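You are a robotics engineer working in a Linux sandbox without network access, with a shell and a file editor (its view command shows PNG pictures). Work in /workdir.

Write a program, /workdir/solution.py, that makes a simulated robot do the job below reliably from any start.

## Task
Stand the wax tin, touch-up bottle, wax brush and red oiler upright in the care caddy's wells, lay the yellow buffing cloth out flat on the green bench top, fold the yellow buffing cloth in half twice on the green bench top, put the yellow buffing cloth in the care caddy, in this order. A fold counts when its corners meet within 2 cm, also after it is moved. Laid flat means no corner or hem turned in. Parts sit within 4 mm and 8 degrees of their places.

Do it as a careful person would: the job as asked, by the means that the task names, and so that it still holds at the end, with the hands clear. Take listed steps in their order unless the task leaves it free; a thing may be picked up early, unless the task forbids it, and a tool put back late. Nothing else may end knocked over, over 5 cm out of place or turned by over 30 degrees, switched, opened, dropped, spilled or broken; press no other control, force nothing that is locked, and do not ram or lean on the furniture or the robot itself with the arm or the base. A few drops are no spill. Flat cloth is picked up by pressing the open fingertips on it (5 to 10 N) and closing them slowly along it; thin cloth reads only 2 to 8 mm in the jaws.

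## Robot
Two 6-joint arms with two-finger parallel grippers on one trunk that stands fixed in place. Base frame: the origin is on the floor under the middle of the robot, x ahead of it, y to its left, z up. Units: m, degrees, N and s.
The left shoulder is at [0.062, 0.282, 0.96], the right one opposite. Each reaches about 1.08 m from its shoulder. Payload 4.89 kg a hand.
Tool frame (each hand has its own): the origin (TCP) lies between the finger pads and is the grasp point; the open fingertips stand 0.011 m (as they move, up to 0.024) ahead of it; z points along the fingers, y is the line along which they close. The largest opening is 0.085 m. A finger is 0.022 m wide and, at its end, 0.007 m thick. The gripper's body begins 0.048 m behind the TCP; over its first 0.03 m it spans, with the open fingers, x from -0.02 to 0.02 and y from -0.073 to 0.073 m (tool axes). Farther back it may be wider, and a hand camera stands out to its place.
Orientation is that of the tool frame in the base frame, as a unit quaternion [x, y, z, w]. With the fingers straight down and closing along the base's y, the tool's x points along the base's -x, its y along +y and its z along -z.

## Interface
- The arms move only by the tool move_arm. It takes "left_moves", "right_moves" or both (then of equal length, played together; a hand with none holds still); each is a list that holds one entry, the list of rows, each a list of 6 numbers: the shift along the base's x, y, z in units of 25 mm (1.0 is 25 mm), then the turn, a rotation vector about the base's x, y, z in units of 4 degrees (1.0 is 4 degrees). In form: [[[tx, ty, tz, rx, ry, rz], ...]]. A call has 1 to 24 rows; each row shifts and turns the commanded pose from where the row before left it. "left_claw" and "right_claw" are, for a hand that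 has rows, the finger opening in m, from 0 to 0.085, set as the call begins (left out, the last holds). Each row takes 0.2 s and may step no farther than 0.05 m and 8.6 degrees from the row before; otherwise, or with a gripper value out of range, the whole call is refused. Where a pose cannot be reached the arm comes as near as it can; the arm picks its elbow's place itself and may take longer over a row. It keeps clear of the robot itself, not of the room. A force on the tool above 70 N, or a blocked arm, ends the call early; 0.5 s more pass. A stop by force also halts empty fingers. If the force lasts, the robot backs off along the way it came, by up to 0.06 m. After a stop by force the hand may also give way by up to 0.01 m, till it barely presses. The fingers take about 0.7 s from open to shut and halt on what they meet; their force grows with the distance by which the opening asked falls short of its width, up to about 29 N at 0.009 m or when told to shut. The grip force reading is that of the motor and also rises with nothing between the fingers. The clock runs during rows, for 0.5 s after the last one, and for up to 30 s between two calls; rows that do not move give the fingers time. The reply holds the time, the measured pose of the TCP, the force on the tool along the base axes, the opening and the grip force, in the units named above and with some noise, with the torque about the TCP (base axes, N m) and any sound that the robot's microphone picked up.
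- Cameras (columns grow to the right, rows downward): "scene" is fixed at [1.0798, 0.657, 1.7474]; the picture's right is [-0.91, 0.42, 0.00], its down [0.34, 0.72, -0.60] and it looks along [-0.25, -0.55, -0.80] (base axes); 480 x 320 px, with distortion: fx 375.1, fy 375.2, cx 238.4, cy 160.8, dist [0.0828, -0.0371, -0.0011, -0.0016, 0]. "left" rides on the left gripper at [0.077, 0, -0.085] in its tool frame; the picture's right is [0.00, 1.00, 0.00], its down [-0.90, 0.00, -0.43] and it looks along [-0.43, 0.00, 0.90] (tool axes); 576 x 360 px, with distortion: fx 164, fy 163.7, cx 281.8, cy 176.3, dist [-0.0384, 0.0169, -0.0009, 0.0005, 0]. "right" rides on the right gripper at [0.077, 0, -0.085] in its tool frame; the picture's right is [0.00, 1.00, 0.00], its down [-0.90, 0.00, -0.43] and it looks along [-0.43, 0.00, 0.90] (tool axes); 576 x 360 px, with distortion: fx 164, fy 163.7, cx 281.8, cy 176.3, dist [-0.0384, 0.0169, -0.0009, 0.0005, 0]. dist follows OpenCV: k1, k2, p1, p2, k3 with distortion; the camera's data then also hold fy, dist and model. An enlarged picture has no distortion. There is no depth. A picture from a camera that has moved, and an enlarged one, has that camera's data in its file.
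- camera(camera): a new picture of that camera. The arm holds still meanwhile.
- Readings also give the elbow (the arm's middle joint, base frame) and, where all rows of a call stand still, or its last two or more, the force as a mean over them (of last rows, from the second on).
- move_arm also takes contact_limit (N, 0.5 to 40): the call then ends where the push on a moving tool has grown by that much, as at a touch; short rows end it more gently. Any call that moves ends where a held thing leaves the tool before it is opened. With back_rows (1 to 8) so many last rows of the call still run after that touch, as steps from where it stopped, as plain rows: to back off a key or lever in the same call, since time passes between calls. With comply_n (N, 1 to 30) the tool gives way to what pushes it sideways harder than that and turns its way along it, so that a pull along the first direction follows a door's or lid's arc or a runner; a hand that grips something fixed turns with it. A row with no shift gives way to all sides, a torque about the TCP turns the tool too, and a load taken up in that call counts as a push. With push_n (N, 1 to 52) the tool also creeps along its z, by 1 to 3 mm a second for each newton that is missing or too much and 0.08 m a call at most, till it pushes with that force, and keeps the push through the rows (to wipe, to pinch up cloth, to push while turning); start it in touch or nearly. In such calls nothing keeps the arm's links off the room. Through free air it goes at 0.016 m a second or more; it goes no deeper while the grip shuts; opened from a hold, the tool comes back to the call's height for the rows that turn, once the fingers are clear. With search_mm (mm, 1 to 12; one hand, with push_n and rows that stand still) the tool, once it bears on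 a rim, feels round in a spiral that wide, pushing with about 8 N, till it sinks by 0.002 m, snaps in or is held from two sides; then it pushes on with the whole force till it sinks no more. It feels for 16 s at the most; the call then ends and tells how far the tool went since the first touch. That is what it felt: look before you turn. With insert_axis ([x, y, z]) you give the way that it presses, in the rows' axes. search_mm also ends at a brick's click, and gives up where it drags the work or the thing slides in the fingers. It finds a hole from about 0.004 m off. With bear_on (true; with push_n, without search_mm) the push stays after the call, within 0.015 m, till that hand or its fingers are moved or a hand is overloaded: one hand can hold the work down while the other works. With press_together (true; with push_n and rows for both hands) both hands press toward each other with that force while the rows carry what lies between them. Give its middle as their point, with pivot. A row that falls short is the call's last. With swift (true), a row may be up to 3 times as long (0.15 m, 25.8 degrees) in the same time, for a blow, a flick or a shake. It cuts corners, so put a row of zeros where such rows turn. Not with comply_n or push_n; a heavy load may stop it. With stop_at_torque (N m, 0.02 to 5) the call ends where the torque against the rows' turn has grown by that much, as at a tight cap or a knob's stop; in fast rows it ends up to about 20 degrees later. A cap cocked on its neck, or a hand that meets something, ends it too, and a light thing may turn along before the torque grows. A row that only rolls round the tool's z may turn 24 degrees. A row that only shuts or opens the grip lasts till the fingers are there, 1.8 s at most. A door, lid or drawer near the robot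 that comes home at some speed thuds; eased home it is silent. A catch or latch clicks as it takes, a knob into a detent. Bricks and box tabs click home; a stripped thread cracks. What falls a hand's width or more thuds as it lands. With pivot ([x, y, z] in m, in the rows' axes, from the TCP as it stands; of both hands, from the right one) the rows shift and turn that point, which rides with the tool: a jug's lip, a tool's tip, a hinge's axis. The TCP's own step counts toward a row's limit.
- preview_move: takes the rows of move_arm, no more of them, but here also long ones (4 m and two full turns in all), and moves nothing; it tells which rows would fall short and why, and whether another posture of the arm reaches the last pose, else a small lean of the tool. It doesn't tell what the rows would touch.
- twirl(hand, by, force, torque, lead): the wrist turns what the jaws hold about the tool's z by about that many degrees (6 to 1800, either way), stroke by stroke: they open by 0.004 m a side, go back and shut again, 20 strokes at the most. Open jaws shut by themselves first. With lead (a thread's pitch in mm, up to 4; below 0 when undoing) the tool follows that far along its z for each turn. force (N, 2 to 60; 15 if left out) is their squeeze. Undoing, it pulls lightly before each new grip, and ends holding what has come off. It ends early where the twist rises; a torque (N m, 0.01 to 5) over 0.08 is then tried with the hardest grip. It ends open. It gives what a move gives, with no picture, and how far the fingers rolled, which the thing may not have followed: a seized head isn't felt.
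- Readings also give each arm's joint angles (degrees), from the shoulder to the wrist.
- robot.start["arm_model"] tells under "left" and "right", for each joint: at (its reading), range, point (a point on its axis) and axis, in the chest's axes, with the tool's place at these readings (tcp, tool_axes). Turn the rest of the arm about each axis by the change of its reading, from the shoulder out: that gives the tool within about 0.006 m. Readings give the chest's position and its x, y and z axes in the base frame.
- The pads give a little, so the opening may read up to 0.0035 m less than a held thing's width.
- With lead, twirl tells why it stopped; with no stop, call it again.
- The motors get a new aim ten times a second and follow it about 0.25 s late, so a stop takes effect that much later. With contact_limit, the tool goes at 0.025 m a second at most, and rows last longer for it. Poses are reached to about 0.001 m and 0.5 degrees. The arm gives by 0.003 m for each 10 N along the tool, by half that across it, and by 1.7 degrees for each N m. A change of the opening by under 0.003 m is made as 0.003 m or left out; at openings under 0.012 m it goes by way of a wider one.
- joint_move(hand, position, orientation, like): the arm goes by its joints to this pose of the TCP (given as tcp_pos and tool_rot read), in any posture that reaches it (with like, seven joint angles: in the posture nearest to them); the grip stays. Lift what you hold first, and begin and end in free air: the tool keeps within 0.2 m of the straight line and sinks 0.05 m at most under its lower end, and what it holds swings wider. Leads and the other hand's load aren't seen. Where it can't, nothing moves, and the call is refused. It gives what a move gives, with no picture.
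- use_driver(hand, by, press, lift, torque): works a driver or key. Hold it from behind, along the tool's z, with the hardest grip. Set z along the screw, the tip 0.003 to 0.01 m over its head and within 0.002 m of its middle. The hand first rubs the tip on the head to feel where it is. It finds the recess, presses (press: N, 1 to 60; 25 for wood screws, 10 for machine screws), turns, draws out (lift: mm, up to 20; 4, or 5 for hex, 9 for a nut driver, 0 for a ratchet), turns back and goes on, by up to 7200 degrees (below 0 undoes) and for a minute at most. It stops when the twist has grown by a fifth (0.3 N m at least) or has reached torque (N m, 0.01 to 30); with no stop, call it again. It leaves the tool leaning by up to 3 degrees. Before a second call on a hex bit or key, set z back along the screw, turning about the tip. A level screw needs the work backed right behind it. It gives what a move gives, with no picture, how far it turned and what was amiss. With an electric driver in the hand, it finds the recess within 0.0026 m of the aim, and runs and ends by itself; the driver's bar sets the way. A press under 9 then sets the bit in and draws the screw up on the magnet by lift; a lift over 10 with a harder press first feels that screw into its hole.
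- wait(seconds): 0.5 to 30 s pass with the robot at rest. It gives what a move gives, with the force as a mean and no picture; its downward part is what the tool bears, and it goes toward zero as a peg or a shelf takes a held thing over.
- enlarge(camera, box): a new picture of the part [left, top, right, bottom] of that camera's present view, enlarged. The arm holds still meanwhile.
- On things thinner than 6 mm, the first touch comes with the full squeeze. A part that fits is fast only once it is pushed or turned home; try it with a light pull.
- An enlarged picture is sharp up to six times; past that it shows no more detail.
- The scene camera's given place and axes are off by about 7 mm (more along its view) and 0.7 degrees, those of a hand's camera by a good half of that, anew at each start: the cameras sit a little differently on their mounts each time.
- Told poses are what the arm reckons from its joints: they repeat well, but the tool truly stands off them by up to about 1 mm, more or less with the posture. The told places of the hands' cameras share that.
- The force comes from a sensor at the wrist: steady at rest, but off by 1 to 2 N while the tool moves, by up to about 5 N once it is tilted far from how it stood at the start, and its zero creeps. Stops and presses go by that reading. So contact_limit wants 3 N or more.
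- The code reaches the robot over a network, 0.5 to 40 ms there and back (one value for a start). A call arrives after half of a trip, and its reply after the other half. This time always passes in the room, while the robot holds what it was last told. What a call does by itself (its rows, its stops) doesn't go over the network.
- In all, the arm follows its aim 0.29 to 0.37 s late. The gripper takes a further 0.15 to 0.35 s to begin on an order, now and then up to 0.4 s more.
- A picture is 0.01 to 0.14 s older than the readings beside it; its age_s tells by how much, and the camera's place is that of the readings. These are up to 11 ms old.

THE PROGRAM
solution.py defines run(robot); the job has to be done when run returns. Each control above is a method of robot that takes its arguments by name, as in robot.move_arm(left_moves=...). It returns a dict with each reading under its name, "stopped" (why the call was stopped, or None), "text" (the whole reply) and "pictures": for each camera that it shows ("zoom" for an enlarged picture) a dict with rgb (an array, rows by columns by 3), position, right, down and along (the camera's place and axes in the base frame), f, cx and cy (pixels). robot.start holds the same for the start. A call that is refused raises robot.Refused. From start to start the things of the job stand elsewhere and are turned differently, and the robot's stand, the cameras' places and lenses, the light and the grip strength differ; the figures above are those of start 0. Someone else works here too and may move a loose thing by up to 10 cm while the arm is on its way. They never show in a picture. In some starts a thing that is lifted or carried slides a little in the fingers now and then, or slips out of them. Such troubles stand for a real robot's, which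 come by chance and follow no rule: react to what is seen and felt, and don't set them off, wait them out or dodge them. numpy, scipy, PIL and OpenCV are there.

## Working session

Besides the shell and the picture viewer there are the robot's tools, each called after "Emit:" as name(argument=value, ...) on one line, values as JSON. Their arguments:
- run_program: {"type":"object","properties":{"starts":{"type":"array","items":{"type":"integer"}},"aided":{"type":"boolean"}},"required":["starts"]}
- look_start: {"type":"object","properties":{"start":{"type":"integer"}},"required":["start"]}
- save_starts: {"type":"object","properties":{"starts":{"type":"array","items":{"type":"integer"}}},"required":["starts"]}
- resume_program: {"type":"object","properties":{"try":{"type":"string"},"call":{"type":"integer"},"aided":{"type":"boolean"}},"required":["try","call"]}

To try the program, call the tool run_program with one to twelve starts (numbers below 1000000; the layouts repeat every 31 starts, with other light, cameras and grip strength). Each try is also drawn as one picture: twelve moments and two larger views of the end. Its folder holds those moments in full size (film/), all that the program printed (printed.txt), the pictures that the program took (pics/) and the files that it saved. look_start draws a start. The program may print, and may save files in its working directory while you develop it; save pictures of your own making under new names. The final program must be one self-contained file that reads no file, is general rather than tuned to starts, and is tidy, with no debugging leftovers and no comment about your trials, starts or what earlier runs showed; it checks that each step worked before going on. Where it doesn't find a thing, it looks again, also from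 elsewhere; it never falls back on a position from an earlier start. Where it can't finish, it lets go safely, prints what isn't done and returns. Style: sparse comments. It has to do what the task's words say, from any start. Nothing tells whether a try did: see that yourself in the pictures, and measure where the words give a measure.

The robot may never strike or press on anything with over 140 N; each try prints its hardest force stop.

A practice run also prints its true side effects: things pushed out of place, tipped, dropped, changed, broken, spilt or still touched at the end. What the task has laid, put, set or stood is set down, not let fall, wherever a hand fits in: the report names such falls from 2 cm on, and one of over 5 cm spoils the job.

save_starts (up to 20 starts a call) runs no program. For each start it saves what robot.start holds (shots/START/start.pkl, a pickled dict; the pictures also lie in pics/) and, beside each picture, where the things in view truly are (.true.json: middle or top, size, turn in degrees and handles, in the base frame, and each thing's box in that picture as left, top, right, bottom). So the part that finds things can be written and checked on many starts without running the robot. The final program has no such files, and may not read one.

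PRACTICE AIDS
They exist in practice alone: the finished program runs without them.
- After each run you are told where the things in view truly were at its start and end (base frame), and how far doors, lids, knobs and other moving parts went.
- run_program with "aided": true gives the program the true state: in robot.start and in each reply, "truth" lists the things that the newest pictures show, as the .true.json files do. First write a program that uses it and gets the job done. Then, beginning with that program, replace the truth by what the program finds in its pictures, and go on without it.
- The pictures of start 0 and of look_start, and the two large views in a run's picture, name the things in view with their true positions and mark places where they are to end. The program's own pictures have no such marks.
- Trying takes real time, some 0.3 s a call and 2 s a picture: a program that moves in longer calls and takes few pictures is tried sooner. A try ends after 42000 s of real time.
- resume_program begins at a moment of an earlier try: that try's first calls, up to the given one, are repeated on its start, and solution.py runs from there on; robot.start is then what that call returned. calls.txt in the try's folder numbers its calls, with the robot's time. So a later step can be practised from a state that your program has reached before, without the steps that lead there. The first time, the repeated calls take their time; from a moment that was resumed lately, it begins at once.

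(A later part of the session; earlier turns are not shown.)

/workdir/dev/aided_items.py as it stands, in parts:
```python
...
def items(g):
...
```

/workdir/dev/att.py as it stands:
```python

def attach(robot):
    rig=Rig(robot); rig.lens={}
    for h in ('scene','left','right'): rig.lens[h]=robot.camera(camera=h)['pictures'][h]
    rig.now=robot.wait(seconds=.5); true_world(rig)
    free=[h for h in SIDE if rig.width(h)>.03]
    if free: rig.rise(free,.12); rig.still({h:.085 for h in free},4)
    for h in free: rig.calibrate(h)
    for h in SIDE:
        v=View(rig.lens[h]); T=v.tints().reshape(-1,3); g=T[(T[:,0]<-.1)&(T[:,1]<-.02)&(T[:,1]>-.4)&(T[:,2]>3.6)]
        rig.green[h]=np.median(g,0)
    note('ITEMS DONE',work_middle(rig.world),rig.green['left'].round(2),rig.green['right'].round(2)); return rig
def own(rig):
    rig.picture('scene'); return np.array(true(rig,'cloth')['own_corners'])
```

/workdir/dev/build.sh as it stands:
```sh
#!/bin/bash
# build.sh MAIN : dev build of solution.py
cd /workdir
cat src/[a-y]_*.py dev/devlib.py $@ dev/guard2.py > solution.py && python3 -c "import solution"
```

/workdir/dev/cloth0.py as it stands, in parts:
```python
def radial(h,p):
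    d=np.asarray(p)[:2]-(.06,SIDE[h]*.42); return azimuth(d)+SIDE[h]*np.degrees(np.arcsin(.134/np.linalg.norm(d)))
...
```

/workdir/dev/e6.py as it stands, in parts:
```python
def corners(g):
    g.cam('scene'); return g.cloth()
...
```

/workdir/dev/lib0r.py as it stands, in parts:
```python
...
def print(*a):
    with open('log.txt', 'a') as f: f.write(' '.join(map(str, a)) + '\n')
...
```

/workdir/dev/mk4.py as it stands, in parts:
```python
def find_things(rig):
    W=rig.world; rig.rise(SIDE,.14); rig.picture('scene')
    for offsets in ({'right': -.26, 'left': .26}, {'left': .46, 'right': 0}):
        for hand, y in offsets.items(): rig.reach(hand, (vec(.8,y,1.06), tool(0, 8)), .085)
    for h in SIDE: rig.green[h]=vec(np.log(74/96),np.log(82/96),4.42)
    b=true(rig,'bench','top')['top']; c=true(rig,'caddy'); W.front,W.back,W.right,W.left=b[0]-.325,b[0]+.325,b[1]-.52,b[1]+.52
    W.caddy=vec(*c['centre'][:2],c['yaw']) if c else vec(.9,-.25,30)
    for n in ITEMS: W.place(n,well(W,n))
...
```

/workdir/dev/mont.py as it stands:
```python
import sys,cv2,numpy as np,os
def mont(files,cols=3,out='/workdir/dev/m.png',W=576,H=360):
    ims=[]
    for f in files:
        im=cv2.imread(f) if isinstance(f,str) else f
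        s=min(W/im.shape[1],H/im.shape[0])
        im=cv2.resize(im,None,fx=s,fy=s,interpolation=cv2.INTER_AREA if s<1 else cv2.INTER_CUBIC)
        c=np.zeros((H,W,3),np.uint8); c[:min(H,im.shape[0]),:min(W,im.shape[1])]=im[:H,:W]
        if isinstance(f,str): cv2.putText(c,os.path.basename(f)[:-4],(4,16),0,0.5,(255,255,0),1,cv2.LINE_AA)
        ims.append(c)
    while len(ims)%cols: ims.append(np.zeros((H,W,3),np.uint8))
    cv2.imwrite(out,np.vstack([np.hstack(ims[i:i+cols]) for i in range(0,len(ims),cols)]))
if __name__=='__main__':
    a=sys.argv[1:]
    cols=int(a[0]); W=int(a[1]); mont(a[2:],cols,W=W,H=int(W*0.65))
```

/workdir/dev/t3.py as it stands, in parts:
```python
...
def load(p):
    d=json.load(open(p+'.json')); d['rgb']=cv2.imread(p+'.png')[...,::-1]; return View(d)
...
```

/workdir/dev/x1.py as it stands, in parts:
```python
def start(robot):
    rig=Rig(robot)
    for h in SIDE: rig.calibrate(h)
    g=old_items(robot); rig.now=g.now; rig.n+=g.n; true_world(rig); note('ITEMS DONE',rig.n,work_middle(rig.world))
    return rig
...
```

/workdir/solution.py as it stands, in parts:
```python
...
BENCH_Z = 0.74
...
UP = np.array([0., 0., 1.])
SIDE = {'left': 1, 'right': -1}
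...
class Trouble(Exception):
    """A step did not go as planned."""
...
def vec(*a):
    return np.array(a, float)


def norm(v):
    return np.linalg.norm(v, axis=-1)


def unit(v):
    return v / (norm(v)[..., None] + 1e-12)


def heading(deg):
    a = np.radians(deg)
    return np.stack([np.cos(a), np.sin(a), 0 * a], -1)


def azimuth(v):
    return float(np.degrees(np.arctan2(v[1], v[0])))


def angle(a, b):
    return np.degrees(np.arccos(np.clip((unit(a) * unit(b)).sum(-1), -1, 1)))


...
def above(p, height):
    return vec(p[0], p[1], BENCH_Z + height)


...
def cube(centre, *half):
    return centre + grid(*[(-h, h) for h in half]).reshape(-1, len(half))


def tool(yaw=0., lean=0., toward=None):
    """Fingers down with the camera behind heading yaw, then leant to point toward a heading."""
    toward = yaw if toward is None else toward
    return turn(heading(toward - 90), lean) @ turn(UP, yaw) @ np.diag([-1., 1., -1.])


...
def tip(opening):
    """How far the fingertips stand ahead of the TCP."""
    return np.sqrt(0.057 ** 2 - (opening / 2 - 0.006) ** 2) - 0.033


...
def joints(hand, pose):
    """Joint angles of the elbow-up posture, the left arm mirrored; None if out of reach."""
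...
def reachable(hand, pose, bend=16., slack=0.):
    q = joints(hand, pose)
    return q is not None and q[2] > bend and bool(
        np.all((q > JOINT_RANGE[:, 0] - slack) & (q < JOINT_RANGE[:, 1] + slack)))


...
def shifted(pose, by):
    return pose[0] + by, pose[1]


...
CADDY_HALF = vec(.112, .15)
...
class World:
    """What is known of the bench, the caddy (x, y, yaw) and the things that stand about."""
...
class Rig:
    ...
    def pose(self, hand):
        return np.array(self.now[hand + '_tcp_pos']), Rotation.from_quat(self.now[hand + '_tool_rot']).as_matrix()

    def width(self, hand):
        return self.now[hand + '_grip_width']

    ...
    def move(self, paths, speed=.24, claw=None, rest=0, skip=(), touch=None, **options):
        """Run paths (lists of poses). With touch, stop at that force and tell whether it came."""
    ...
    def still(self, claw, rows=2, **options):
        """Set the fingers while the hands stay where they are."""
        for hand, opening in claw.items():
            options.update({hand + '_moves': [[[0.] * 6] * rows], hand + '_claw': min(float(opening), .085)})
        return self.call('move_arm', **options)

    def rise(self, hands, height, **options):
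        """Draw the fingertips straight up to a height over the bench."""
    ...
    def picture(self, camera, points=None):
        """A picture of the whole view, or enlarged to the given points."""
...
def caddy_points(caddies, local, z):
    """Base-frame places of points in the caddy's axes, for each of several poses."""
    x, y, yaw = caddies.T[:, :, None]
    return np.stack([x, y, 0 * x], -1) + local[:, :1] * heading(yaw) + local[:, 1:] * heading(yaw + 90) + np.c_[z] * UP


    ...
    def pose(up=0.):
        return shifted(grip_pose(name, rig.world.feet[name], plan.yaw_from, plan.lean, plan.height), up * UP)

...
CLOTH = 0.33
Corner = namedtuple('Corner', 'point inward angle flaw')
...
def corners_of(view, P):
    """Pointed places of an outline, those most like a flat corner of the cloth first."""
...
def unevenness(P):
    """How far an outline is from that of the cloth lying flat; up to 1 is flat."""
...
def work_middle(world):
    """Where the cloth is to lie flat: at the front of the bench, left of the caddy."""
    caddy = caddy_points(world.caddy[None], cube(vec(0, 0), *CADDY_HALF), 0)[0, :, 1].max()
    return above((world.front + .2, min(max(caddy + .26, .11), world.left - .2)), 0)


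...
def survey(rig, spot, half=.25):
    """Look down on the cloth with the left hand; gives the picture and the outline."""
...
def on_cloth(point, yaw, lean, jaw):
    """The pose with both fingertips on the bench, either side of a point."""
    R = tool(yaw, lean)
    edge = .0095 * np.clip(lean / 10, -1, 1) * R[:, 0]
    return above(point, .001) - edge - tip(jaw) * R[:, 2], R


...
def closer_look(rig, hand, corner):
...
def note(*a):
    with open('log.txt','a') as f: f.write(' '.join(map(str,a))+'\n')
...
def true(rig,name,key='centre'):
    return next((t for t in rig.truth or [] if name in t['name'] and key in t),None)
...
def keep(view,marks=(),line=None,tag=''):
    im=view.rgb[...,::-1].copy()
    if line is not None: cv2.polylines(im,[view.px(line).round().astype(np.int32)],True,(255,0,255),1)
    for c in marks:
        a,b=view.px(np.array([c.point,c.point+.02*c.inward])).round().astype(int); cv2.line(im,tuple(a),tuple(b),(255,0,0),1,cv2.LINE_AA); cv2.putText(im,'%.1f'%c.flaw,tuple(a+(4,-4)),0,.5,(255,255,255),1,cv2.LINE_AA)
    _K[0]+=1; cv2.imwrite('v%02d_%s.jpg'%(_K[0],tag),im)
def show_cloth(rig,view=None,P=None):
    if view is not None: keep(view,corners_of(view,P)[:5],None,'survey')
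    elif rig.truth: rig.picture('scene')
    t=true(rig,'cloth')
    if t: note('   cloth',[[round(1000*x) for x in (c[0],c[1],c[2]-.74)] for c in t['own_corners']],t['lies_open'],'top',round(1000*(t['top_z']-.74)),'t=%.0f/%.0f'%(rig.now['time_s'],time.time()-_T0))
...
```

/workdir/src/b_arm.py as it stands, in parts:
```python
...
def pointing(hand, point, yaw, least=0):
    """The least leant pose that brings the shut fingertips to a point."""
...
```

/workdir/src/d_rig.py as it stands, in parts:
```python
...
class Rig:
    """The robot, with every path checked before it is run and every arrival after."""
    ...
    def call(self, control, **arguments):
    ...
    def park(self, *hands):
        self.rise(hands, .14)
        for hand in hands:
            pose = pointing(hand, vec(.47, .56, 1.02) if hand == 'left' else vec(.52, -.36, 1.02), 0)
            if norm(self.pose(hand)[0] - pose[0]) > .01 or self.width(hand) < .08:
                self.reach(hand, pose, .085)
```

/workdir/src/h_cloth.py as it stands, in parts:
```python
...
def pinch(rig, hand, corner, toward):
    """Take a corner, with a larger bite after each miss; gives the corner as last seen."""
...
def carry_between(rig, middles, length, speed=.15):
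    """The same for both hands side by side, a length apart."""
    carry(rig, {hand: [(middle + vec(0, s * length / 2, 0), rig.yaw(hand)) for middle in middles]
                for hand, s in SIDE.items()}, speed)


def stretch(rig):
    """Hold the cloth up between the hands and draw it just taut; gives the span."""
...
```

View /workdir/dev/m.png

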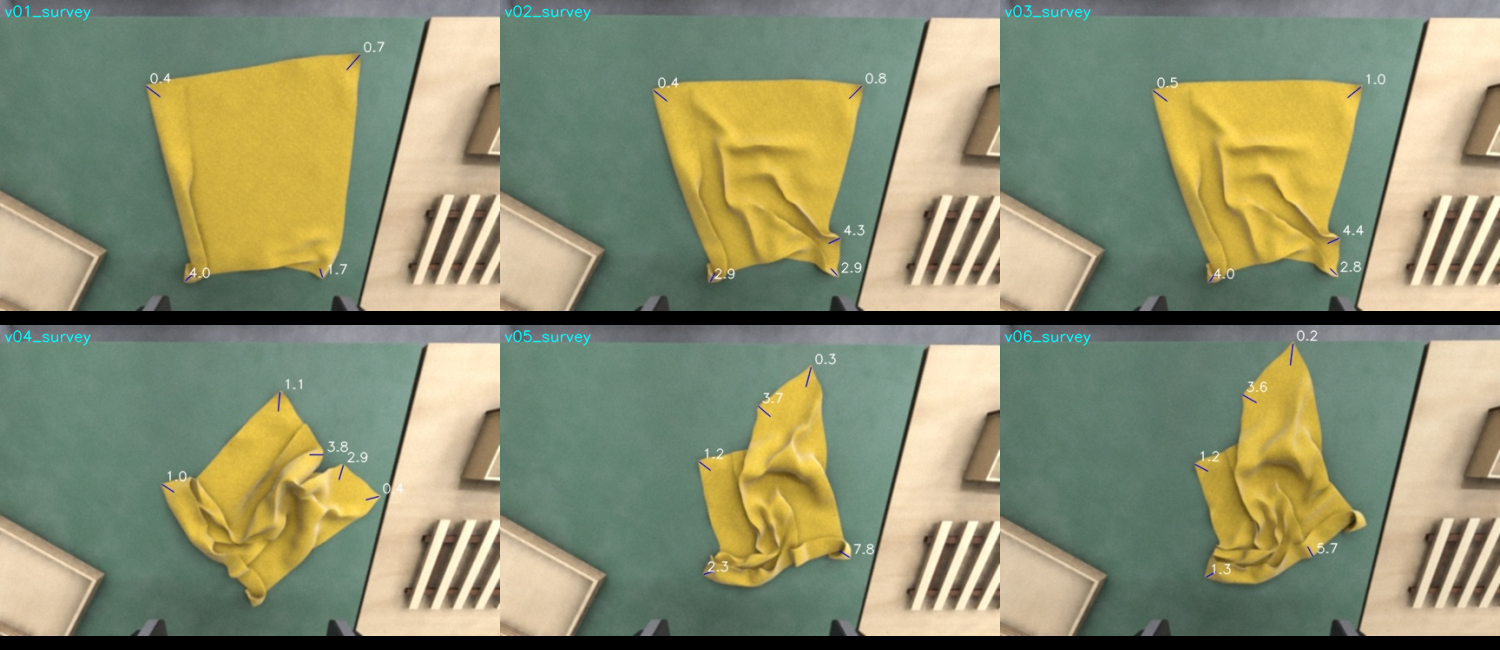

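```bash
cd /workdir
cat > dev/x7.py <<'E'

JUT=.024; BITE=.018
def level(hand, point, lean):
    R = tool(-90 * SIDE[hand], lean, 0)
    return point - tip(0) * R[:, 2], R

def tilted(hand, point, least=0):
    for lean in range(least, 84, 2):
        if reachable(hand, level(hand, point, lean), 20): return level(hand, point, lean)
    raise Trouble('no reach %s %s'%(hand,point))

def front_corners(view, P):
    C = corners_of(view, P); m = P.mean(0)
    return {h: min(C, key=lambda c: (c.point - m) @ vec(1, -s, 0) / .02 + c.flaw) for h, s in SIDE.items()}

def pull_to_edge(rig, C):
    W = rig.world; mid = (C['left'].point + C['right'].point) / 2; hem = C['left'].point - C['right'].point
    half = min(norm(hem) + .004, CLOTH) / 2
    a, b = {}, {}
    for h, s in SIDE.items():
        grip = .034 * heading(azimuth(hem) - 90) - s * .03 * unit(hem)
        a[h] = on_cloth(C[h].point + grip, azimuth(hem) - 90, 0, .03)
        b[h] = on_cloth(vec(W.front - JUT + .034, mid[1] + s * (half - .03), 0), 0, 0, .03)
    rig.rise(SIDE, .08)
    rig.move({h: [shifted(a[h], .06 * UP), shifted(a[h], .012 * UP)] for h in SIDE}, claw=dict.fromkeys(SIDE, .03))
    for h in SIDE:
        rig.move({h: [shifted(a[h], -.006 * UP)]}, touch=4)
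    rig.move({h: [shifted(b[h], (rig.pose(h)[0] - a[h][0])[2] * UP)] for h in SIDE}, .05, push_n=4, rest=1)
    rig.rise(SIDE, .09)
    return {h: Corner(above((W.front - JUT, mid[1] + s * half), .002), heading(-45 * s), 90, 0) for h, s in SIDE.items()}

def grip_faces(rig, C):
    W = rig.world
    for h in SIDE: C[h] = closer_look(rig, h, C[h])
    at = {h: vec(min(C[h].point[0] + BITE, W.front - .004), C[h].point[1] - s * .012, BENCH_Z + .002) for h, s in SIDE.items()}
    rig.move({h: [level(h, at[h] + by, lean) for by, lean in (((-.06, 0, .09), 30), ((-.06, 0, 0), 80))] for h in SIDE}, claw=dict.fromkeys(SIDE, .06))
    rig.move({h: [level(h, at[h], 80)] for h in SIDE}, .08)
    for h in SIDE: keep(rig.picture(h, cube(at[h], .05, .05, .04)), tag='level')
    rig.still(dict.fromkeys(SIDE, 0), 4)
    note('   faces', rig.width('left'), rig.width('right'), [(at[h] - C[h].point).round(3) for h in SIDE])
    return at

def both(rig, y, length, stops, speed=.15, **k):
    rig.move({h: [tilted(h, vec(x, y + s * length / 2, BENCH_Z + z), least) for x, z, least in stops] for h, s in SIDE.items()}, speed, **k)

def relay(rig, at, way):
    W = rig.world; f = W.front; y = work_middle(W)[1]; L = CLOTH - .024 - .002
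    y0 = (at['left'][1] + at['right'][1]) / 2; L0 = at['left'][1] - at['right'][1]
    both(rig, y0, L0, [(f - .004, .03, 80), (f + .03, .14, 50)])
    if way > 0:
        both(rig, y, L, [(f + .03, .35, 10), (f - .04, .35, 0)], rest=5); show_cloth(rig); note('  F', rig.now['left_wrist_force'], rig.width('left'), rig.width('right'))
        both(rig, y, L, [(f - .04, .28, 0), (f + .335, .012, 0)]); show_cloth(rig)
        rig.still(dict.fromkeys(SIDE, .016), 3)
        both(rig, y, L, [(f + .375, .012, 0)], .08); rig.rise(SIDE, .09)
    else:
        far = min(np.sqrt(1.05 ** 2 - (y - L / 2 + .42) ** 2) + .06, f + .39)
        both(rig, y, L, [(f + .15, .35, 20), (far, .35, 0)], rest=8); show_cloth(rig); note('  F', far, rig.now['left_wrist_force'], rig.width('left'), rig.width('right'))
        both(rig, y, L, [(far, .33, 0), (far - .1, .28, 20), (f + .03, .014, 60)], .2); show_cloth(rig)
        rig.still(dict.fromkeys(SIDE, .016), 3)
        both(rig, y, L, [(f - .015, .014, 60), (f - .04, .1, 30)], .1)

def run(robot):
    rig = attach(robot); W = rig.world; M = work_middle(W)
    for way in WAYS:
        view, P = survey(rig, M); note('ROUND', way, rig.n); unevenness(P)
        if way: relay(rig, grip_faces(rig, pull_to_edge(rig, front_corners(view, P))), way)
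WAYS=(-1,1,0)
E
bash dev/build.sh dev/att.py dev/x7.py; cat dev/sm3.sh dev/mk4.py dev/mock.py; python3 - <<E
from solution import *
for f in (.595,.645):
  for y in (.11,.25,.29):
    for h,s in SIDE.items():
        p=vec(f-.06,y+s*.153,.742); q=joints(h,level(h,p,80)); 
        try: t=tilted(h,vec(f+.375,y+s*.153,.752)); t=round(angle(t[1][:,2],-UP))
        except Trouble: t=None
        print(f,y,h,q.round() ,reachable(h,level(h,p,80),4,4),t)
E
```

```text
cd /workdir; h=$1; shift; for s in $@; do echo "$s $(python3 -W ignore dev/mock.py $s /workdir/dev/$h 2>&1| tail -2 | tr '\n' ' ') $(grep -E '^(TROUBLE|Trouble|[A-Za-z]*Error|<run|FLAT|FOLD|STOWED)' /tmp/mock/log.txt | cut -c1-110 | tr '\n' ' ')"; done 2>&1 | cut -c1-300
def find_things(rig):
    W=rig.world; rig.rise(SIDE,.14); rig.picture('scene')
    for offsets in ({'right': -.26, 'left': .26}, {'left': .46, 'right': 0}):
        for hand, y in offsets.items(): rig.reach(hand, (vec(.8,y,1.06), tool(0, 8)), .085)
    for h in SIDE: rig.green[h]=vec(np.log(74/96),np.log(82/96),4.42)
    b=true(rig,'bench','top')['top']; c=true(rig,'caddy'); W.front,W.back,W.right,W.left=b[0]-.325,b[0]+.325,b[1]-.52,b[1]+.52
    W.caddy=vec(*c['centre'][:2],c['yaw']) if c else vec(.9,-.25,30)
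    for n in ITEMS: W.place(n,well(W,n))
_S={'n':0}; _rp=Rig.__init__
def _init(self,r):
    global RIG; RIG=self; _rp(self,r)
Rig.__init__=_init
def _poly(names):
    m.wide=.002; M=work_middle(RIG.world)+UP*.002; f=lambda *p:np.array([M+(x,y,0) for x,y in p]); L=.165
    if 'survey' in names:
        _S['n']+=1; _S['p']=[f((.1,.18),(.05,.1),(.06,-.05),(.13,-.05),(.15,.12)),f((L,L),(-L,L),(-L,-L),(.1,-L),(L,-.09)),f((L,L),(.1,L),(-L,.1),(-L,-L),(L,-L)),f((L,L),(-L,L),(-L,-L),(L,-L)),f((-.01,L),(-.01-L,L),(-.01-L,-L),(-.01,-L)),f((-.01,.14),(-.01-L,.14),(-.01-L,.14-L),(-.01,.14-L)),f((-.24,-.04),(-.123,-.157),(-.006,-.04),(-.123,.077))][min(_S['n']-1,6)]
    elif 'hanging_length' in names:
        _S['h']=_S.get('h',0)+1; T=RIG.tips('left' if holds(RIG,'left') else 'right'); k=1 if _S['h']>1+HOPS else .7; return np.array([T,T+(-.04,.04,-.3*k),T+(0,0,-.44*k),T+(.04,-.04,-.3*k)])
    elif 'take_hem' in names and 'pinch' not in names: _S['p']=f((.08,0),(-.12,.2),(-.12,-.2))
    elif 'draw_out' in names and 'pinch' not in names: s=1 if _S['h']%2 else -1; _S['p']=f((-.05,-.08*s),(0,-.03*s),(0,.1*s),(-.1,.1*s),(-.1,-.03*s))
    return _S['p']
m.poly=_poly; HOPS=int(__import__('sys').argv[1])%2
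_mv=Rig.move
def _move(rig,paths,speed=.24,*a,**k):
    if speed==.007:
        _S['s']=_S.get('s',0)+1; L=.39 if _S['s']==1 else .25; mid=(rig.tips('left')+rig.tips('right'))/2
        return _mv(rig,{h:[pointing(h,mid+vec(0,s*L/2,0),rig.yaw(h))] for h,s in SIDE.items()})
    return _mv(rig,paths,speed,*a,**k)
Rig.move=_move
_lp=line_poses
def line_poses(rig,ends,way,moves,jaw):
    r=_lp(rig,ends,way,moves,jaw); note('LP',ends[:,:2].round(2).tolist(),{h:(p[0][:2].round(2).tolist(),round(attitude(h,p)[0]),attitude(h,p)[1][:2].round().tolist()) for h,p in r.items()},'gap %.3f'%min(gap(*[arm_balls(h,shifted(p,mv),jaw) for h,p in r.items()]) for mv in moves)); return r
import sys,pickle,json,runpy,os,numpy as np
from scipy.spatial.transform import Rotation as Rot
L={}; exec(open('/workdir/dev/lib0.py').read(),L); exec(open('/workdir/dev/lib1.py').read(),L)
class Refused(Exception): pass
class Mock:
    Refused=Refused
    def __init__(s,n):
        s.start=pickle.load(open(f'/workdir/shots/{n}/start.pkl','rb')); T={}
        for c in ['scene','left','right']:
            for t in json.load(open(f'/workdir/shots/{n}/pics/000_{c}.true.json'))['things']: T[(t['name'],'top' in t)]=t
        s.truth=list(T.values()); s.start['truth']=s.truth; s.t=0
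        s.P={h:[np.array(s.start[h+'_tcp_pos']),Rot.from_quat(s.start[h+'_tool_rot']).as_matrix(),.085] for h in ('left','right')}
    def reply(s,text='',stopped=None):
        r=dict(s.start); r.pop('pictures'); r.update(text=text or 'time_s',stopped=stopped,time_s=round(s.t,1),pictures={})
        for h,(p,R,w) in s.P.items():
            q=L['joints'](h,p,R)
            r.update({h+'_tcp_pos':p.round(4).tolist(),h+'_tool_rot':Rot.from_matrix(R).as_quat().tolist(),h+'_grip_width':w,h+'_mean force':[0,0,0]})
        return r
    def move_arm(s,**k):
        hs=[h for h in s.P if h+'_moves' in k]; n=len(k[hs[0]+'_moves'][0]); assert 1<=n<=24 and all(len(k[h+'_moves'][0])==n for h in hs)
        for h in hs:
            a=np.array(k[h+'_moves'][0]); assert np.isfinite(a).all(); f=3 if k.get('swift') else 1
            if np.linalg.norm(a[:,:3],axis=1).max()>2*f or np.linalg.norm(a[:,3:],axis=1).max()>2.15*f: raise Refused('row too long')
            if h+'_claw' in k: assert 0<=k[h+'_claw']<=.085; s.P[h][2]=max(k[h+'_claw'],.002 if not hasattr(s,'wide') else s.wide)
        s.t+=.5
        for i in range(n):
            s.t+=.2
            for h in hs:
                a=np.array(k[h+'_moves'][0][i]); p=s.P[h][0]+a[:3]*.025; R=Rot.from_rotvec(np.radians(a[3:]*4)).as_matrix()@s.P[h][1]
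                q=L['joints'](h,p,R)
                if q is None or (q<L['LIMITS'][:,0]).any() or (q>L['LIMITS'][:,1]).any():
                    print('MOCK out of reach',h,p.round(3),R[:,2].round(2),q,'t',round(s.t,1)); return s.reply('out of reach')
                if (p+R[:,2]*L['tip'](s.P[h][2]))[2]<.7405 and a[2]<0 and R[2,2]<-.5:
                    if 'contact_limit' not in k: print('MOCK hit bench',h,p.round(3))
                    return s.reply('as much as was asked','touch')
                s.P[h][:2]=p,R
            A,B=[L['arm_balls'](h,*s.P[h]) for h in ('left','right')]
            d=(np.linalg.norm(A[:,None,:3]-B[:,:3],axis=2)-A[:,3:4]-B[:,3]).min()
            if d<.01 and i%4==0: print('MOCK arms close %.3f'%d,s.P['left'][0].round(2),s.P['right'][0].round(2))
        return s.reply()
    def camera(s,camera):
        d=dict(s.start['pictures'][camera])
        if camera!='scene':
            p,R,_=s.P[camera]; d.update(position=p+R@[.077,0,-.085],right=R[:,1],down=R@[-.903,0,-.43],along=R@[-.43,0,.903])
            if hasattr(s,'poly'):
                import cv2,inspect
                names=[f.function for f in inspect.stack(0)]
                if 'calibrate' not in names:
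                    v=L['View'](d); im=np.full_like(d['rgb'],(70,92,78)); poly=s.poly(names)
                    P=np.vstack([np.linspace(a,b,20) for a,b in zip(poly,np.roll(poly,-1,0))])
                    cv2.fillPoly(im,[(v.px(P)*16).astype(np.int32)],(190,155,50),cv2.LINE_AA,4); d['rgb']=im
        return dict(text='time_s',stopped=None,pictures={camera:d},truth=s.truth)
    def enlarge(s,camera,box):
        r=s.camera(camera); r['pictures']={'zoom':r['pictures'][camera]}; return r
    def wait(s,seconds): s.t+=seconds; return s.reply()
if __name__=='__main__':
    os.makedirs('/tmp/mock',exist_ok=True); os.chdir('/tmp/mock'); open('log.txt','w')
    G=runpy.run_path('/workdir/solution.py'); m=Mock(int(sys.argv[1]))
    if len(sys.argv)>2: G['run'].__globals__['m']=m; exec(open(sys.argv[2]).read() if os.path.exists(sys.argv[2]) else sys.argv[2],G['run'].__globals__)
    G['run'](m); print('sim',m.t)
0.595 0.11 left [  6.  82. 131. 292.  96. -89.] False 4
0.595 0.11 right [ 42.  73. 109. 259. 132. -81.] True 18
0.595 0.25 left [-34.  89. 136. 303.  56. -97.] False 0
0.595 0.25 right [ 54.  75.  90. 238. 143. -77.] True 50
0.595 0.29 left [ -45.   89.  136.  302.   46. -100.] False 0
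0.595 0.29 right [ 56.  76.  83. 232. 145. -76.] True None
0.645 0.11 left [  5.  78. 126. 284.  95. -89.] False 14
0.645 0.11 right [ 38.  73. 105. 256. 127. -82.] True 34
0.645 0.25 left [-27.  82. 131. 292.  64. -95.] False 12
0.645 0.25 right [ 50.  76.  85. 236. 139. -78.] True None
0.645 0.29 left [-35.  82. 131. 291.  55. -97.] False 12
0.645 0.29 right [ 52.  78.  78. 230. 141. -77.] True None
```

```bash
cd /workdir; python3 - <<E
from solution import *
import pickle
s=pickle.load(open('shots/0/start.pkl','rb')); print([j['range'] for j in s['arm_model']['left']['joints']] if 'joints' in s['arm_model']['left'] else s['arm_model']['left'])
for f in (.595,.645):
  for y in (.11,.2,.29):
    for h,s in SIDE.items():
        print(f,y,h,[max([l for l in range(0,86,2) if reachable(h,level(h,vec(f-b,y+s*.153,.742+z),l))],default=None) for b,z in ((.004,0),(.02,0),(.04,0.0),(.06,0),(.03,.03),(.04,.1))])
import json,glob
out=[]
for n in range(31):
    T={}
    for f in glob.glob(f'shots/{n}/pics/000_*.true.json'):
        for t in json.load(open(f))['things']: T[(t['name'],'top' in t)]=t
    W=World(); b=[t for k,t in T.items() if 'bench' in k[0] and k[1]][0]['top']; c=T.get(('care caddy',False))
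    if not c: continue
    W.front,W.back,W.right,W.left=b[0]-.325,b[0]+.325,b[1]-.52,b[1]+.52; W.caddy=vec(*c['centre'][:2],c['yaw'])
    Cp=caddy_points(W.caddy[None], cube(vec(0, 0), *CADDY_HALF), 0)[0]; k=Cp[:,1].argmax()
    out.append((round(Cp[k,1],2),round(Cp[k,0]-W.front,2),round(W.left,2),round(work_middle(W)[1],2),n))
print([tuple(map(float,o)) for o in sorted(out)])
E
```

```text
{'at': [-0.83, 13.1, 0.0, 92.02, 105.1, 89.99, -0.84], 'range': [[-170.0, 170.0], [-95.0, 112.0], [0.0, 0.0], [2.0, 164.0], [-66.0, 273.0], [-170.0, 170.0], [-175.0, 175.0]], 'point': [[0.06, 0.42, 0.0], [0.062, 0.282, 0.0], [0.062, 0.282, 0.0], [0.1564, 0.4144, 0.4139], [0.5348, 0.4199, 0.3117], [0.5367, 0.2929, 0.3117], [0.6366, 0.2943, 0.2117]], 'axis': [[0.0, 0.0, -1.0], [-0.0145, 0.9999, 0.0], [0.0, 0.0, 0.0], [-0.0145, 0.9999, 0.0], [0.0145, -0.9999, 0.0], [0.9999, 0.0145, -0.0004], [0.0004, 0.0003, 1.0]], 'slides': [False, False, False, False, False, False, False], 'tcp': [0.6366, 0.2943, 0.0696], 'tool_axes': [[-1.0, 0.0002, 0.0004], [0.0002, 1.0, -0.0003], [-0.0004, -0.0003, -1.0]]}
0.595 0.11 left [66, 64, 62, 60, 64, 68]
0.595 0.11 right [84, 84, 84, 84, 84, 84]
0.595 0.2 left [62, 60, 56, 54, 60, 64]
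0.595 0.2 right [84, 84, 84, 84, 84, 84]
0.595 0.29 left [62, 60, 58, 54, 60, 64]
0.595 0.29 right [84, 84, 84, 84, 84, 84]
0.645 0.11 left [72, 70, 68, 66, 70, 74]
0.645 0.11 right [84, 84, 84, 84, 84, 84]
0.645 0.2 left [68, 66, 64, 60, 66, 70]
0.645 0.2 right [84, 84, 84, 84, 84, 84]
0.645 0.29 left [68, 66, 64, 62, 68, 70]
0.645 0.29 right [84, 84, 84, 84, 84, 84]
[(-0.26, 0.43, 0.4, 0.11, 16.0), (-0.24, 0.27, 0.4, 0.11, 15.0), (-0.23, 0.23, 0.4, 0.11, 23.0), (-0.21, 0.09, 0.4, 0.11, 27.0), (-0.21, 0.29, 0.4, 0.11, 18.0), (-0.21, 0.42, 0.4, 0.11, 22.0), (-0.2, 0.29, 0.4, 0.11, 8.0), (-0.19, 0.12, 0.4, 0.11, 21.0), (-0.18, 0.16, 0.4, 0.11, 14.0), (-0.18, 0.23, 0.4, 0.11, 10.0), (-0.18, 0.29, 0.4, 0.11, 7.0), (-0.18, 0.29, 0.4, 0.11, 19.0), (-0.16, 0.09, 0.4, 0.11, 12.0), (-0.15, 0.21, 0.4, 0.11, 30.0), (-0.14, 0.44, 0.4, 0.12, 17.0), (-0.13, 0.12, 0.45, 0.13, 11.0), (-0.13, 0.35, 0.45, 0.13, 2.0), (-0.11, 0.12, 0.4, 0.15, 29.0), (-0.11, 0.17, 0.4, 0.15, 4.0), (-0.08, 0.17, 0.49, 0.18, 0.0), (-0.07, 0.21, 0.4, 0.19, 5.0), (-0.06, 0.23, 0.4, 0.2, 3.0), (-0.06, 0.32, 0.49, 0.2, 1.0), (-0.05, 0.23, 0.4, 0.2, 6.0), (-0.05, 0.31, 0.4, 0.2, 28.0), (-0.05, 0.34, 0.4, 0.2, 26.0), (-0.04, 0.18, 0.45, 0.22, 25.0), (-0.03, 0.32, 0.45, 0.23, 20.0), (-0.03, 0.34, 0.4, 0.2, 9.0), (-0.03, 0.39, 0.4, 0.2, 24.0), (-0.01, 0.26, 0.4, 0.2, 13.0)]
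```

```bash
cd /workdir; python3 - <<E
p='dev/x7.py'; s=open(p).read()
s=s.replace("def tilted(hand, point, least=0):\n","def tilted(hand, point, least=0):\n    if not least: return pointing(hand, point, -90 * SIDE[hand])\n")
s=s.replace("(((-.06, 0, .09), 30), ((-.06, 0, 0), 80))] for h in SIDE}, claw=dict.fromkeys(SIDE, .06))","(((-.04, 0, .09), 30), ((-.035, 0, .008), 55))] for h in SIDE}, claw=dict.fromkeys(SIDE, .07))")
s=s.replace("level(h, at[h], 80)","level(h, at[h], 55)").replace("(f - .004, .03, 80), (f + .03, .14, 50)","(f - .004, .03, 55), (f + .03, .14, 40)")
s=s.replace("(f + .03, .014, 60)","(f + .03, .014, 55)").replace("(f - .015, .014, 60)","(f - .015, .014, 55)")
open(p,'w').write(s)
E
bash dev/build.sh dev/att.py dev/x7.py
cat > dev/mk5.py <<'E'
exec(open('/workdir/dev/mk4.py').read())
def attach(robot):
    rig=Rig(robot); find_things(rig); rig.park('right'); return rig
def _poly(names):
    m.wide=.002; M=work_middle(RIG.world)+UP*.002; f=lambda *p:np.array([M+(x,y,0) for x,y in p]); L=.165
    d=-.059 if 'closer_look' in names else 0
    return f((L+d,L),(-L+d,L),(-L+d,-L),(L+d,-L))
m.poly=_poly
E
bash dev/sm3.sh mk5.py 20 21 2 29 13; tail -5 /tmp/mock/log.txt
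```

```text
20 sim 79.40000000000045  
21 sim 77.60000000000042  
2 sim 79.40000000000043  
29 sim 78.60000000000043  
13 sim 79.20000000000044  
   cloth [[853, 205, 1], [927, 114, 4], [871, 175, 41], [887, 330, 2]] 0.17 top 65 t=69/1
   cloth [[853, 205, 1], [927, 114, 4], [871, 175, 41], [887, 330, 2]] 0.17 top 65 t=79/1
ROUND 0 58
   shape [332. 336. 334. 336.] blunt 3 skew 0 area 1.027
real 1
```

Emit:
resume_program(try="016_start83", call=153, aided=true)

```text
start 83: the program ran to its end; ended at 271 s after 23 calls; force stops 0; side effects: ck cloth is still touched; picture: runs/019_start83/film.png
truly, at the start (base frame, m): care caddy middle [0.866, -0.306, 0.753], turned 89.0 degrees; small wax tin middle [0.613, 0.134, 0.76], turned 114.0 degrees; touch-up bottle middle [0.707, -0.128, 0.783], turned 67.0 degrees; wax brush middle [0.638, 0.309, 0.782], turned -77.0 degrees; red oiler middle [0.739, 0.296, 0.782], turned -102.0 degrees; yellow buffing cloth middle [0.89, 0.15, 0.763], its own corners [[0.846, 0.152, 0.741], [0.903, 0.053, 0.743], [0.853, 0.161, 0.768], [0.926, 0.287, 0.741]], 18% lying open; green bench top top [0.92, -0.125, 0.74], turned -90.0 degrees; care caddy top [0.904, -0.306, 0.746], turned 89.0 degrees
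truly, at the end (base frame, m): care caddy middle [0.865, -0.305, 0.753], turned 90.0 degrees; small wax tin middle [0.754, -0.379, 0.766], turned 103.0 degrees; touch-up bottle middle [0.754, -0.313, 0.789], turned 122.0 degrees; wax brush middle [0.755, -0.26, 0.788], turned -37.0 degrees; red oiler middle [0.756, -0.213, 0.788], turned 146.0 degrees; yellow buffing cloth middle [0.728, 0.123, 0.758], its own corners [[0.86, 0.269, 0.741], [0.87, -0.009, 0.741], [0.621, -0.026, 0.851], [0.579, 0.237, 0.697]], 79% lying open; green bench top top [0.92, -0.125, 0.74], turned -90.0 degrees; care caddy top [0.903, -0.306, 0.746], turned 90.0 degrees; model drawer middle [0.704, 0.545, 0.765], turned -93.0 degrees; bed slat middle [0.89, 0.488, 0.753], turned -90.0 degrees; bed slat middle [0.89, 0.529, 0.753], turned -90.0 degrees; model drawer middle [0.704, 0.675, 0.765], turned -88.0 degrees; bed slat middle [0.89, 0.57, 0.753], turned -90.0 degrees; slat rest middle [0.89, 0.59, 0.745], turned -90.0 degrees; bed slat middle [0.89, 0.611, 0.753], turned -90.0 degrees
```

```bash
cd /workdir; cut -c1-220 runs/019_start83/log.txt | grep -v '^mount' | grep -v '^  File\|^    '; python3 dev/mont.py 3 500 runs/019_start83/v*.jpg
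```

```text
ITEMS DONE [0.795 0.11  0.74 ] [-0.2  -0.18  4.4 ] [-0.26 -0.14  4.53]
   cloth [[940, 260, 6], [956, -10, 1], [650, -28, 1], [669, 307, 1]] 0.92 top 26 t=251/6
ROUND -1 6
   shape [324. 342. 301. 316.] blunt 22 skew 26 area 0.938
   corner left [0.579 0.301] az -55 angle 89 flaw 2.0 true 3 off [  6.   4. -18.]
   corner right [ 0.577 -0.024] az 44 angle 92 flaw 1.1 true 2 off [  7.  -4. -19.]
   faces 0.0009 0.0009 [array([ 0.012, -0.012, -0.   ]), array([ 0.014,  0.012, -0.   ])]
   ! 19 move_arm stopped in row 7 (left hand): the held thing left the tool; the commanded pose is now the measured one
CRASH Traceback (most recent call last):
<run_path>.Trouble: stopped in row 7 (left hand): the held thing left the tool; the commanded pose is now the measured one

real 54
```

View /workdir/dev/m.png

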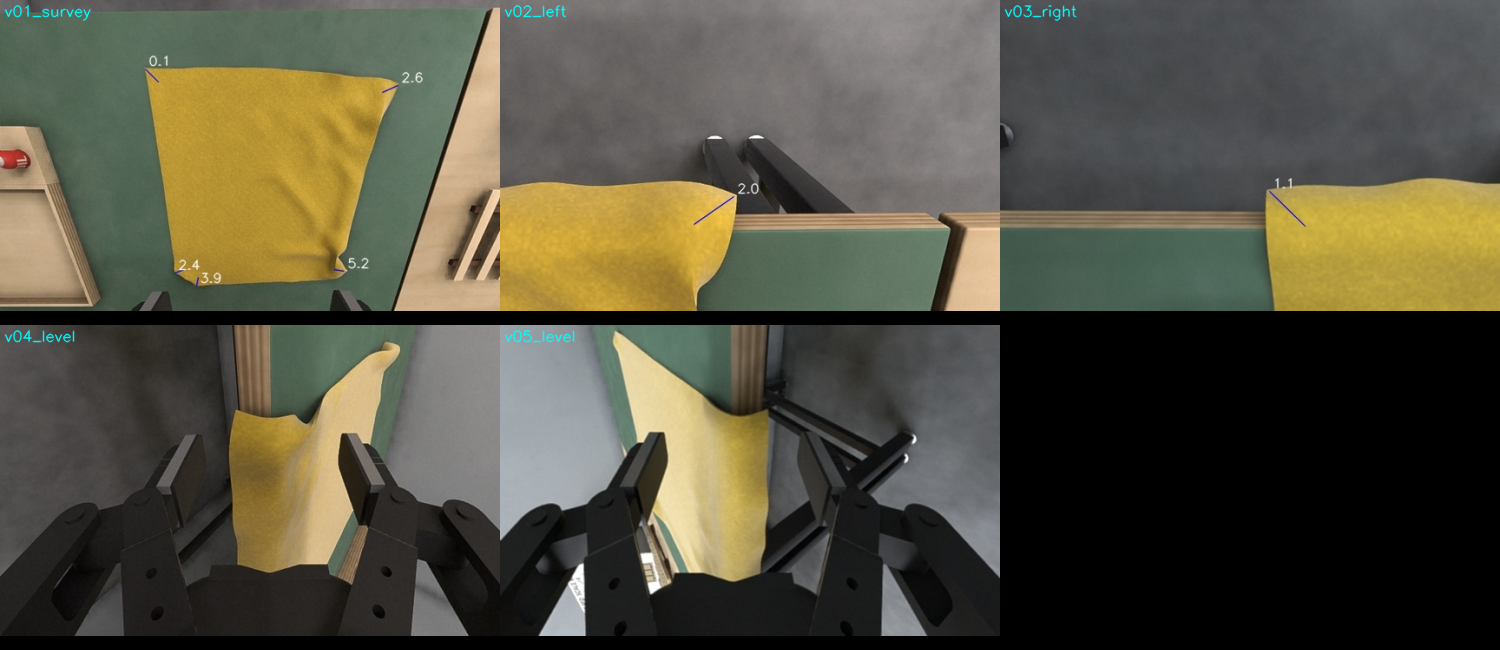

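```bash
cd /workdir; python3 - <<E
p='dev/x7.py'; s=open(p).read()
a=s.index("    at = {h: vec(min("); b=s.index("    rig.still(dict.fromkeys(SIDE, 0), 4)")
s=s[:a]+'''    at = {h: vec(W.front, C[h].point[1] - s * .012, BENCH_Z) for h, s in SIDE.items()}
    w = .06
    def low(h, x, z, lean=55):
        p, R = level(h, at[h] + (x, 0, z), lean)
        return p + (tip(0) - tip(w)) * R[:, 2] + w / 2 * R[:, 1] * np.sign(R[2, 1]), R
    rig.move({h: [low(h, -.045, .06, 35), low(h, -.04, -.034)] for h in SIDE}, claw=dict.fromkeys(SIDE, w))
    rig.move({h: [low(h, -.003, -.034), low(h, -.003, -.034), low(h, -.003, -.002)] for h in SIDE}, .06)
    for h in SIDE: keep(rig.picture(h, cube(at[h], .05, .05, .04)), tag='level')
'''+s[b:]
s=s.replace("JUT=.024","JUT=.026").replace("(f - .004, .03, 55)","(f + .015, .04, 55)")
s=s.replace("[(at[h] - C[h].point).round(3) for h in SIDE])","[(at[h] - C[h].point).round(3) for h in SIDE]); show_cloth(rig)")
s=s.replace("(f + .03, .014, 55)","(f + .04, .016, 55)").replace("(f - .015, .014, 55)","(f - .012, .016, 55)")
s=s.replace("(f + .335, .012, 0)","(f + .325, .012, 0)")
open(p,'w').write(s)
E
bash dev/build.sh dev/att.py dev/x7.py; bash dev/sm3.sh mk5.py 20 21 2
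```

```text
20 MOCK hit bench left [0.557 0.383 0.741] sim 21.59999999999997  <run_path>.Trouble: touch 
21 MOCK hit bench left [0.557 0.263 0.741] sim 20.799999999999972  <run_path>.Trouble: touch 
2 MOCK hit bench left [0.607 0.281 0.741] sim 21.999999999999968  <run_path>.Trouble: touch 
```

```bash
cd /workdir; sed -i "s/if (p+R\[:,2\]\*L\['tip'\](s.P\[h\]\[2\]))\[2\]<.7405 and a\[2\]<0 and R\[2,2\]<-.5:/if (p+R[:,2]*L['tip'](s.P[h][2]))[2]<.7405 and a[2]<0 and R[2,2]<-.7:/" dev/mock.py; grep -c 'R\[2,2\]<-.7' dev/mock.py; bash dev/sm3.sh mk5.py 20 21 2
```

```text
1
20 sim 81.20000000000046  
21 sim 79.40000000000045  
2 sim 81.00000000000044  
```

Emit:
resume_program(try="016_start83", call=153, aided=true)

```text
start 83: the program ran to its end; ended at 272 s after 24 calls; force stops 0; side effects: ck cloth is still touched; picture: runs/020_start83/film.png
truly, at the start (base frame, m): care caddy middle [0.866, -0.306, 0.753], turned 89.0 degrees; small wax tin middle [0.613, 0.134, 0.76], turned 114.0 degrees; touch-up bottle middle [0.707, -0.128, 0.783], turned 67.0 degrees; wax brush middle [0.638, 0.309, 0.782], turned -77.0 degrees; red oiler middle [0.739, 0.296, 0.782], turned -102.0 degrees; yellow buffing cloth middle [0.89, 0.15, 0.763], its own corners [[0.846, 0.152, 0.741], [0.903, 0.053, 0.743], [0.853, 0.161, 0.768], [0.926, 0.287, 0.741]], 18% lying open; green bench top top [0.92, -0.125, 0.74], turned -90.0 degrees; care caddy top [0.904, -0.306, 0.746], turned 89.0 degrees
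truly, at the end (base frame, m): care caddy middle [0.865, -0.305, 0.753], turned 90.0 degrees; small wax tin middle [0.754, -0.379, 0.766], turned 103.0 degrees; touch-up bottle middle [0.754, -0.313, 0.789], turned 122.0 degrees; wax brush middle [0.755, -0.26, 0.788], turned -37.0 degrees; red oiler middle [0.756, -0.213, 0.788], turned 146.0 degrees; yellow buffing cloth middle [0.71, 0.134, 0.79], its own corners [[0.839, 0.268, 0.741], [0.842, -0.007, 0.741], [0.633, -0.022, 0.897], [0.618, 0.285, 0.888]], 71% lying open; green bench top top [0.92, -0.125, 0.74], turned -90.0 degrees; care caddy top [0.903, -0.306, 0.746], turned 90.0 degrees; model drawer middle [0.704, 0.545, 0.765], turned -93.0 degrees; bed slat middle [0.89, 0.488, 0.753], turned -90.0 degrees; bed slat middle [0.89, 0.529, 0.753], turned -90.0 degrees; model drawer middle [0.704, 0.675, 0.765], turned -88.0 degrees; bed slat middle [0.89, 0.57, 0.753], turned -90.0 degrees; slat rest middle [0.89, 0.59, 0.745], turned -90.0 degrees; bed slat middle [0.89, 0.611, 0.753], turned -90.0 degrees
```

```bash
cd /workdir; cut -c1-220 runs/020_start83/log.txt | grep -v '^mount' | grep -v '^  File\|^    '; python3 dev/mont.py 3 500 runs/020_start83/v0[45]*.jpg $(ls runs/020_start83/film/*.png | tail -1)
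```

```text
ITEMS DONE [0.795 0.11  0.74 ] [-0.2  -0.18  4.4 ] [-0.26 -0.14  4.53]
   cloth [[940, 260, 6], [956, -10, 1], [650, -28, 1], [669, 307, 1]] 0.92 top 26 t=251/6
ROUND -1 6
   shape [324. 342. 301. 316.] blunt 21 skew 26 area 0.938
   corner left [0.577 0.302] az -54 angle 85 flaw 2.0 true 3 off [  6.   4. -19.]
   corner right [ 0.578 -0.024] az 46 angle 91 flaw 1.4 true 2 off [  6.  -3. -20.]
   faces 0.0021 0.0147 [array([ 0.018, -0.012, -0.002]), array([ 0.017,  0.012, -0.002])]
   cloth [[869, 271, 1], [885, -4, 1], [588, -23, 8], [605, 285, 25]] 0.9 top 35 t=270/49
CRASH Traceback (most recent call last):
<run_path>.Trouble: the right hand did not arrive

real 58
```

View /workdir/dev/m.png

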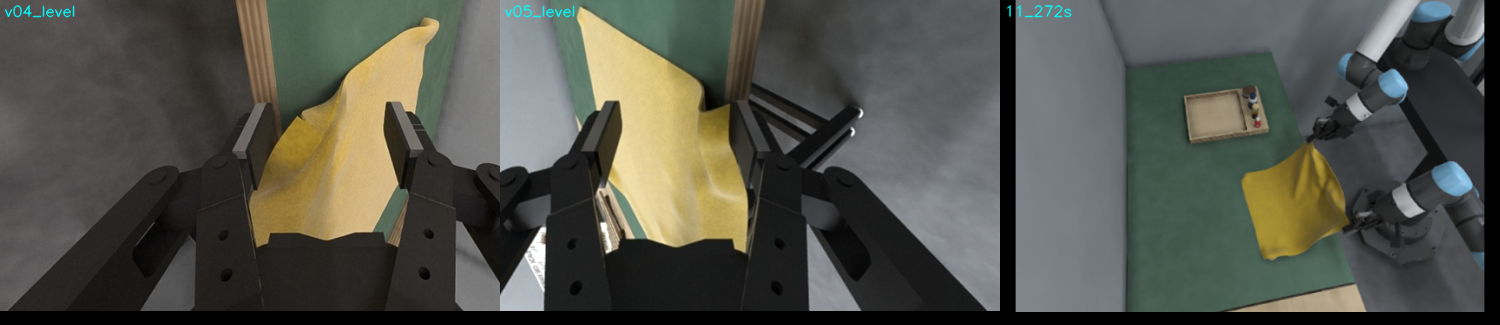

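```bash
cd /workdir
cat > dev/x8.py <<'E'

def end_corners(view, P, way):
    C = corners_of(view, P); m = P.mean(0)
    return {h: min(C, key=lambda c: (c.point - m) @ vec(-way, -s, 0) / .02 + c.flaw) for h, s in SIDE.items()}

def tow(rig, starts, ends):
    a, b = {}, {}
    for h in SIDE:
        yaw = radial(h, ends[h])
        lean = next((l for l in range(0, 50, 3) if all(reachable(h, shifted(on_cloth(p, yaw, l, .03), z * UP), 14) for p in (starts[h], ends[h]) for z in (0, .07))), 50)
        a[h], b[h] = on_cloth(starts[h], yaw, lean, .03), on_cloth(ends[h], yaw, lean, .03)
    rig.rise(SIDE, .08)
    rig.move({h: [shifted(a[h], .06 * UP), shifted(a[h], .012 * UP)] for h in SIDE}, claw=dict.fromkeys(SIDE, .03))
    for h in SIDE:
        rig.move({h: [shifted(a[h], -.006 * UP)]}, touch=4)
    rig.move({h: [shifted(b[h], (rig.pose(h)[0] - a[h][0])[2] * UP)] for h in SIDE}, .06, push_n=4, rest=1)
    rig.rise(SIDE, .07)

def pull_back(rig):
    W = rig.world
    view, P = survey(rig, work_middle(W) - (.04, 0, 0)); C = end_corners(view, P, 1)
    hem = C['left'].point - C['right'].point; mid = (C['left'].point + C['right'].point) / 2; L = min(norm(hem) + .003, CLOTH)
    tow(rig, {h: C[h].point - .03 * heading(azimuth(hem) - 90) - s * .035 * unit(hem) for h, s in SIDE.items()},
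        {h: vec(W.front + CLOTH + .025 - .03, mid[1] + s * (L / 2 - .035), 0) for h, s in SIDE.items()})

def lay_over(rig, length, scrape):
    W = rig.world; f = W.front; y = work_middle(W)[1]
    far = min(np.sqrt(1.06 ** 2 - (y - length / 2 + .42) ** 2) + .06, f + .37)
    go = lambda stops, speed=.18: carry_between(rig, [vec(x, y, BENCH_Z + z) for x, z in stops], length, speed)
    if scrape: go([(f - .04, .35), (f - .04, .24), (f + .14, .24), (f + .24, .3)])
    go([(far, .345)]); rig.call('wait', seconds=1.); show_cloth(rig)
    go([(far, .325), (far - .12, .25), (f + .02, .04), (f - .05, .005)], .2); show_cloth(rig)
    rig.still(dict.fromkeys(SIDE, .05), 4)
    rig.move({h: [shifted(rig.pose(h), vec(0, 0, .03)), shifted(rig.pose(h), vec(-.02, 0, .09))] for h in SIDE}, .12)

def run(robot):
    rig = attach(robot); W = rig.world; M = work_middle(W)
    for scrape in (0, 1, None):
        view, P = survey(rig, M); note('ROUND', scrape, rig.n); unevenness(P)
        if scrape is None: break
        C = end_corners(view, P, -1)
        for h in SIDE: pinch(rig, h, C[h], vec(1, 0, 0))
        lay_over(rig, stretch(rig) - .002, scrape)
        pull_back(rig)
E
bash dev/build.sh dev/att.py dev/x8.py; sed -i "s/d=-.059 if 'closer_look' in names else 0/d=-.1 if 'pull_back' in names else 0/" dev/mk5.py; sed -i "s/L=.39 if _S\['s'\]==1 else .25/L=.39 if _S['s']==1 and 'attach' not in globals() else .29/" dev/mk4.py; bash dev/sm3.sh mk5.py 20 21 2 13
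```

```text
20 sim 110.90000000000072  
21 sim 108.90000000000069  
2 sim 110.90000000000072  
13 sim 110.1000000000007  
```

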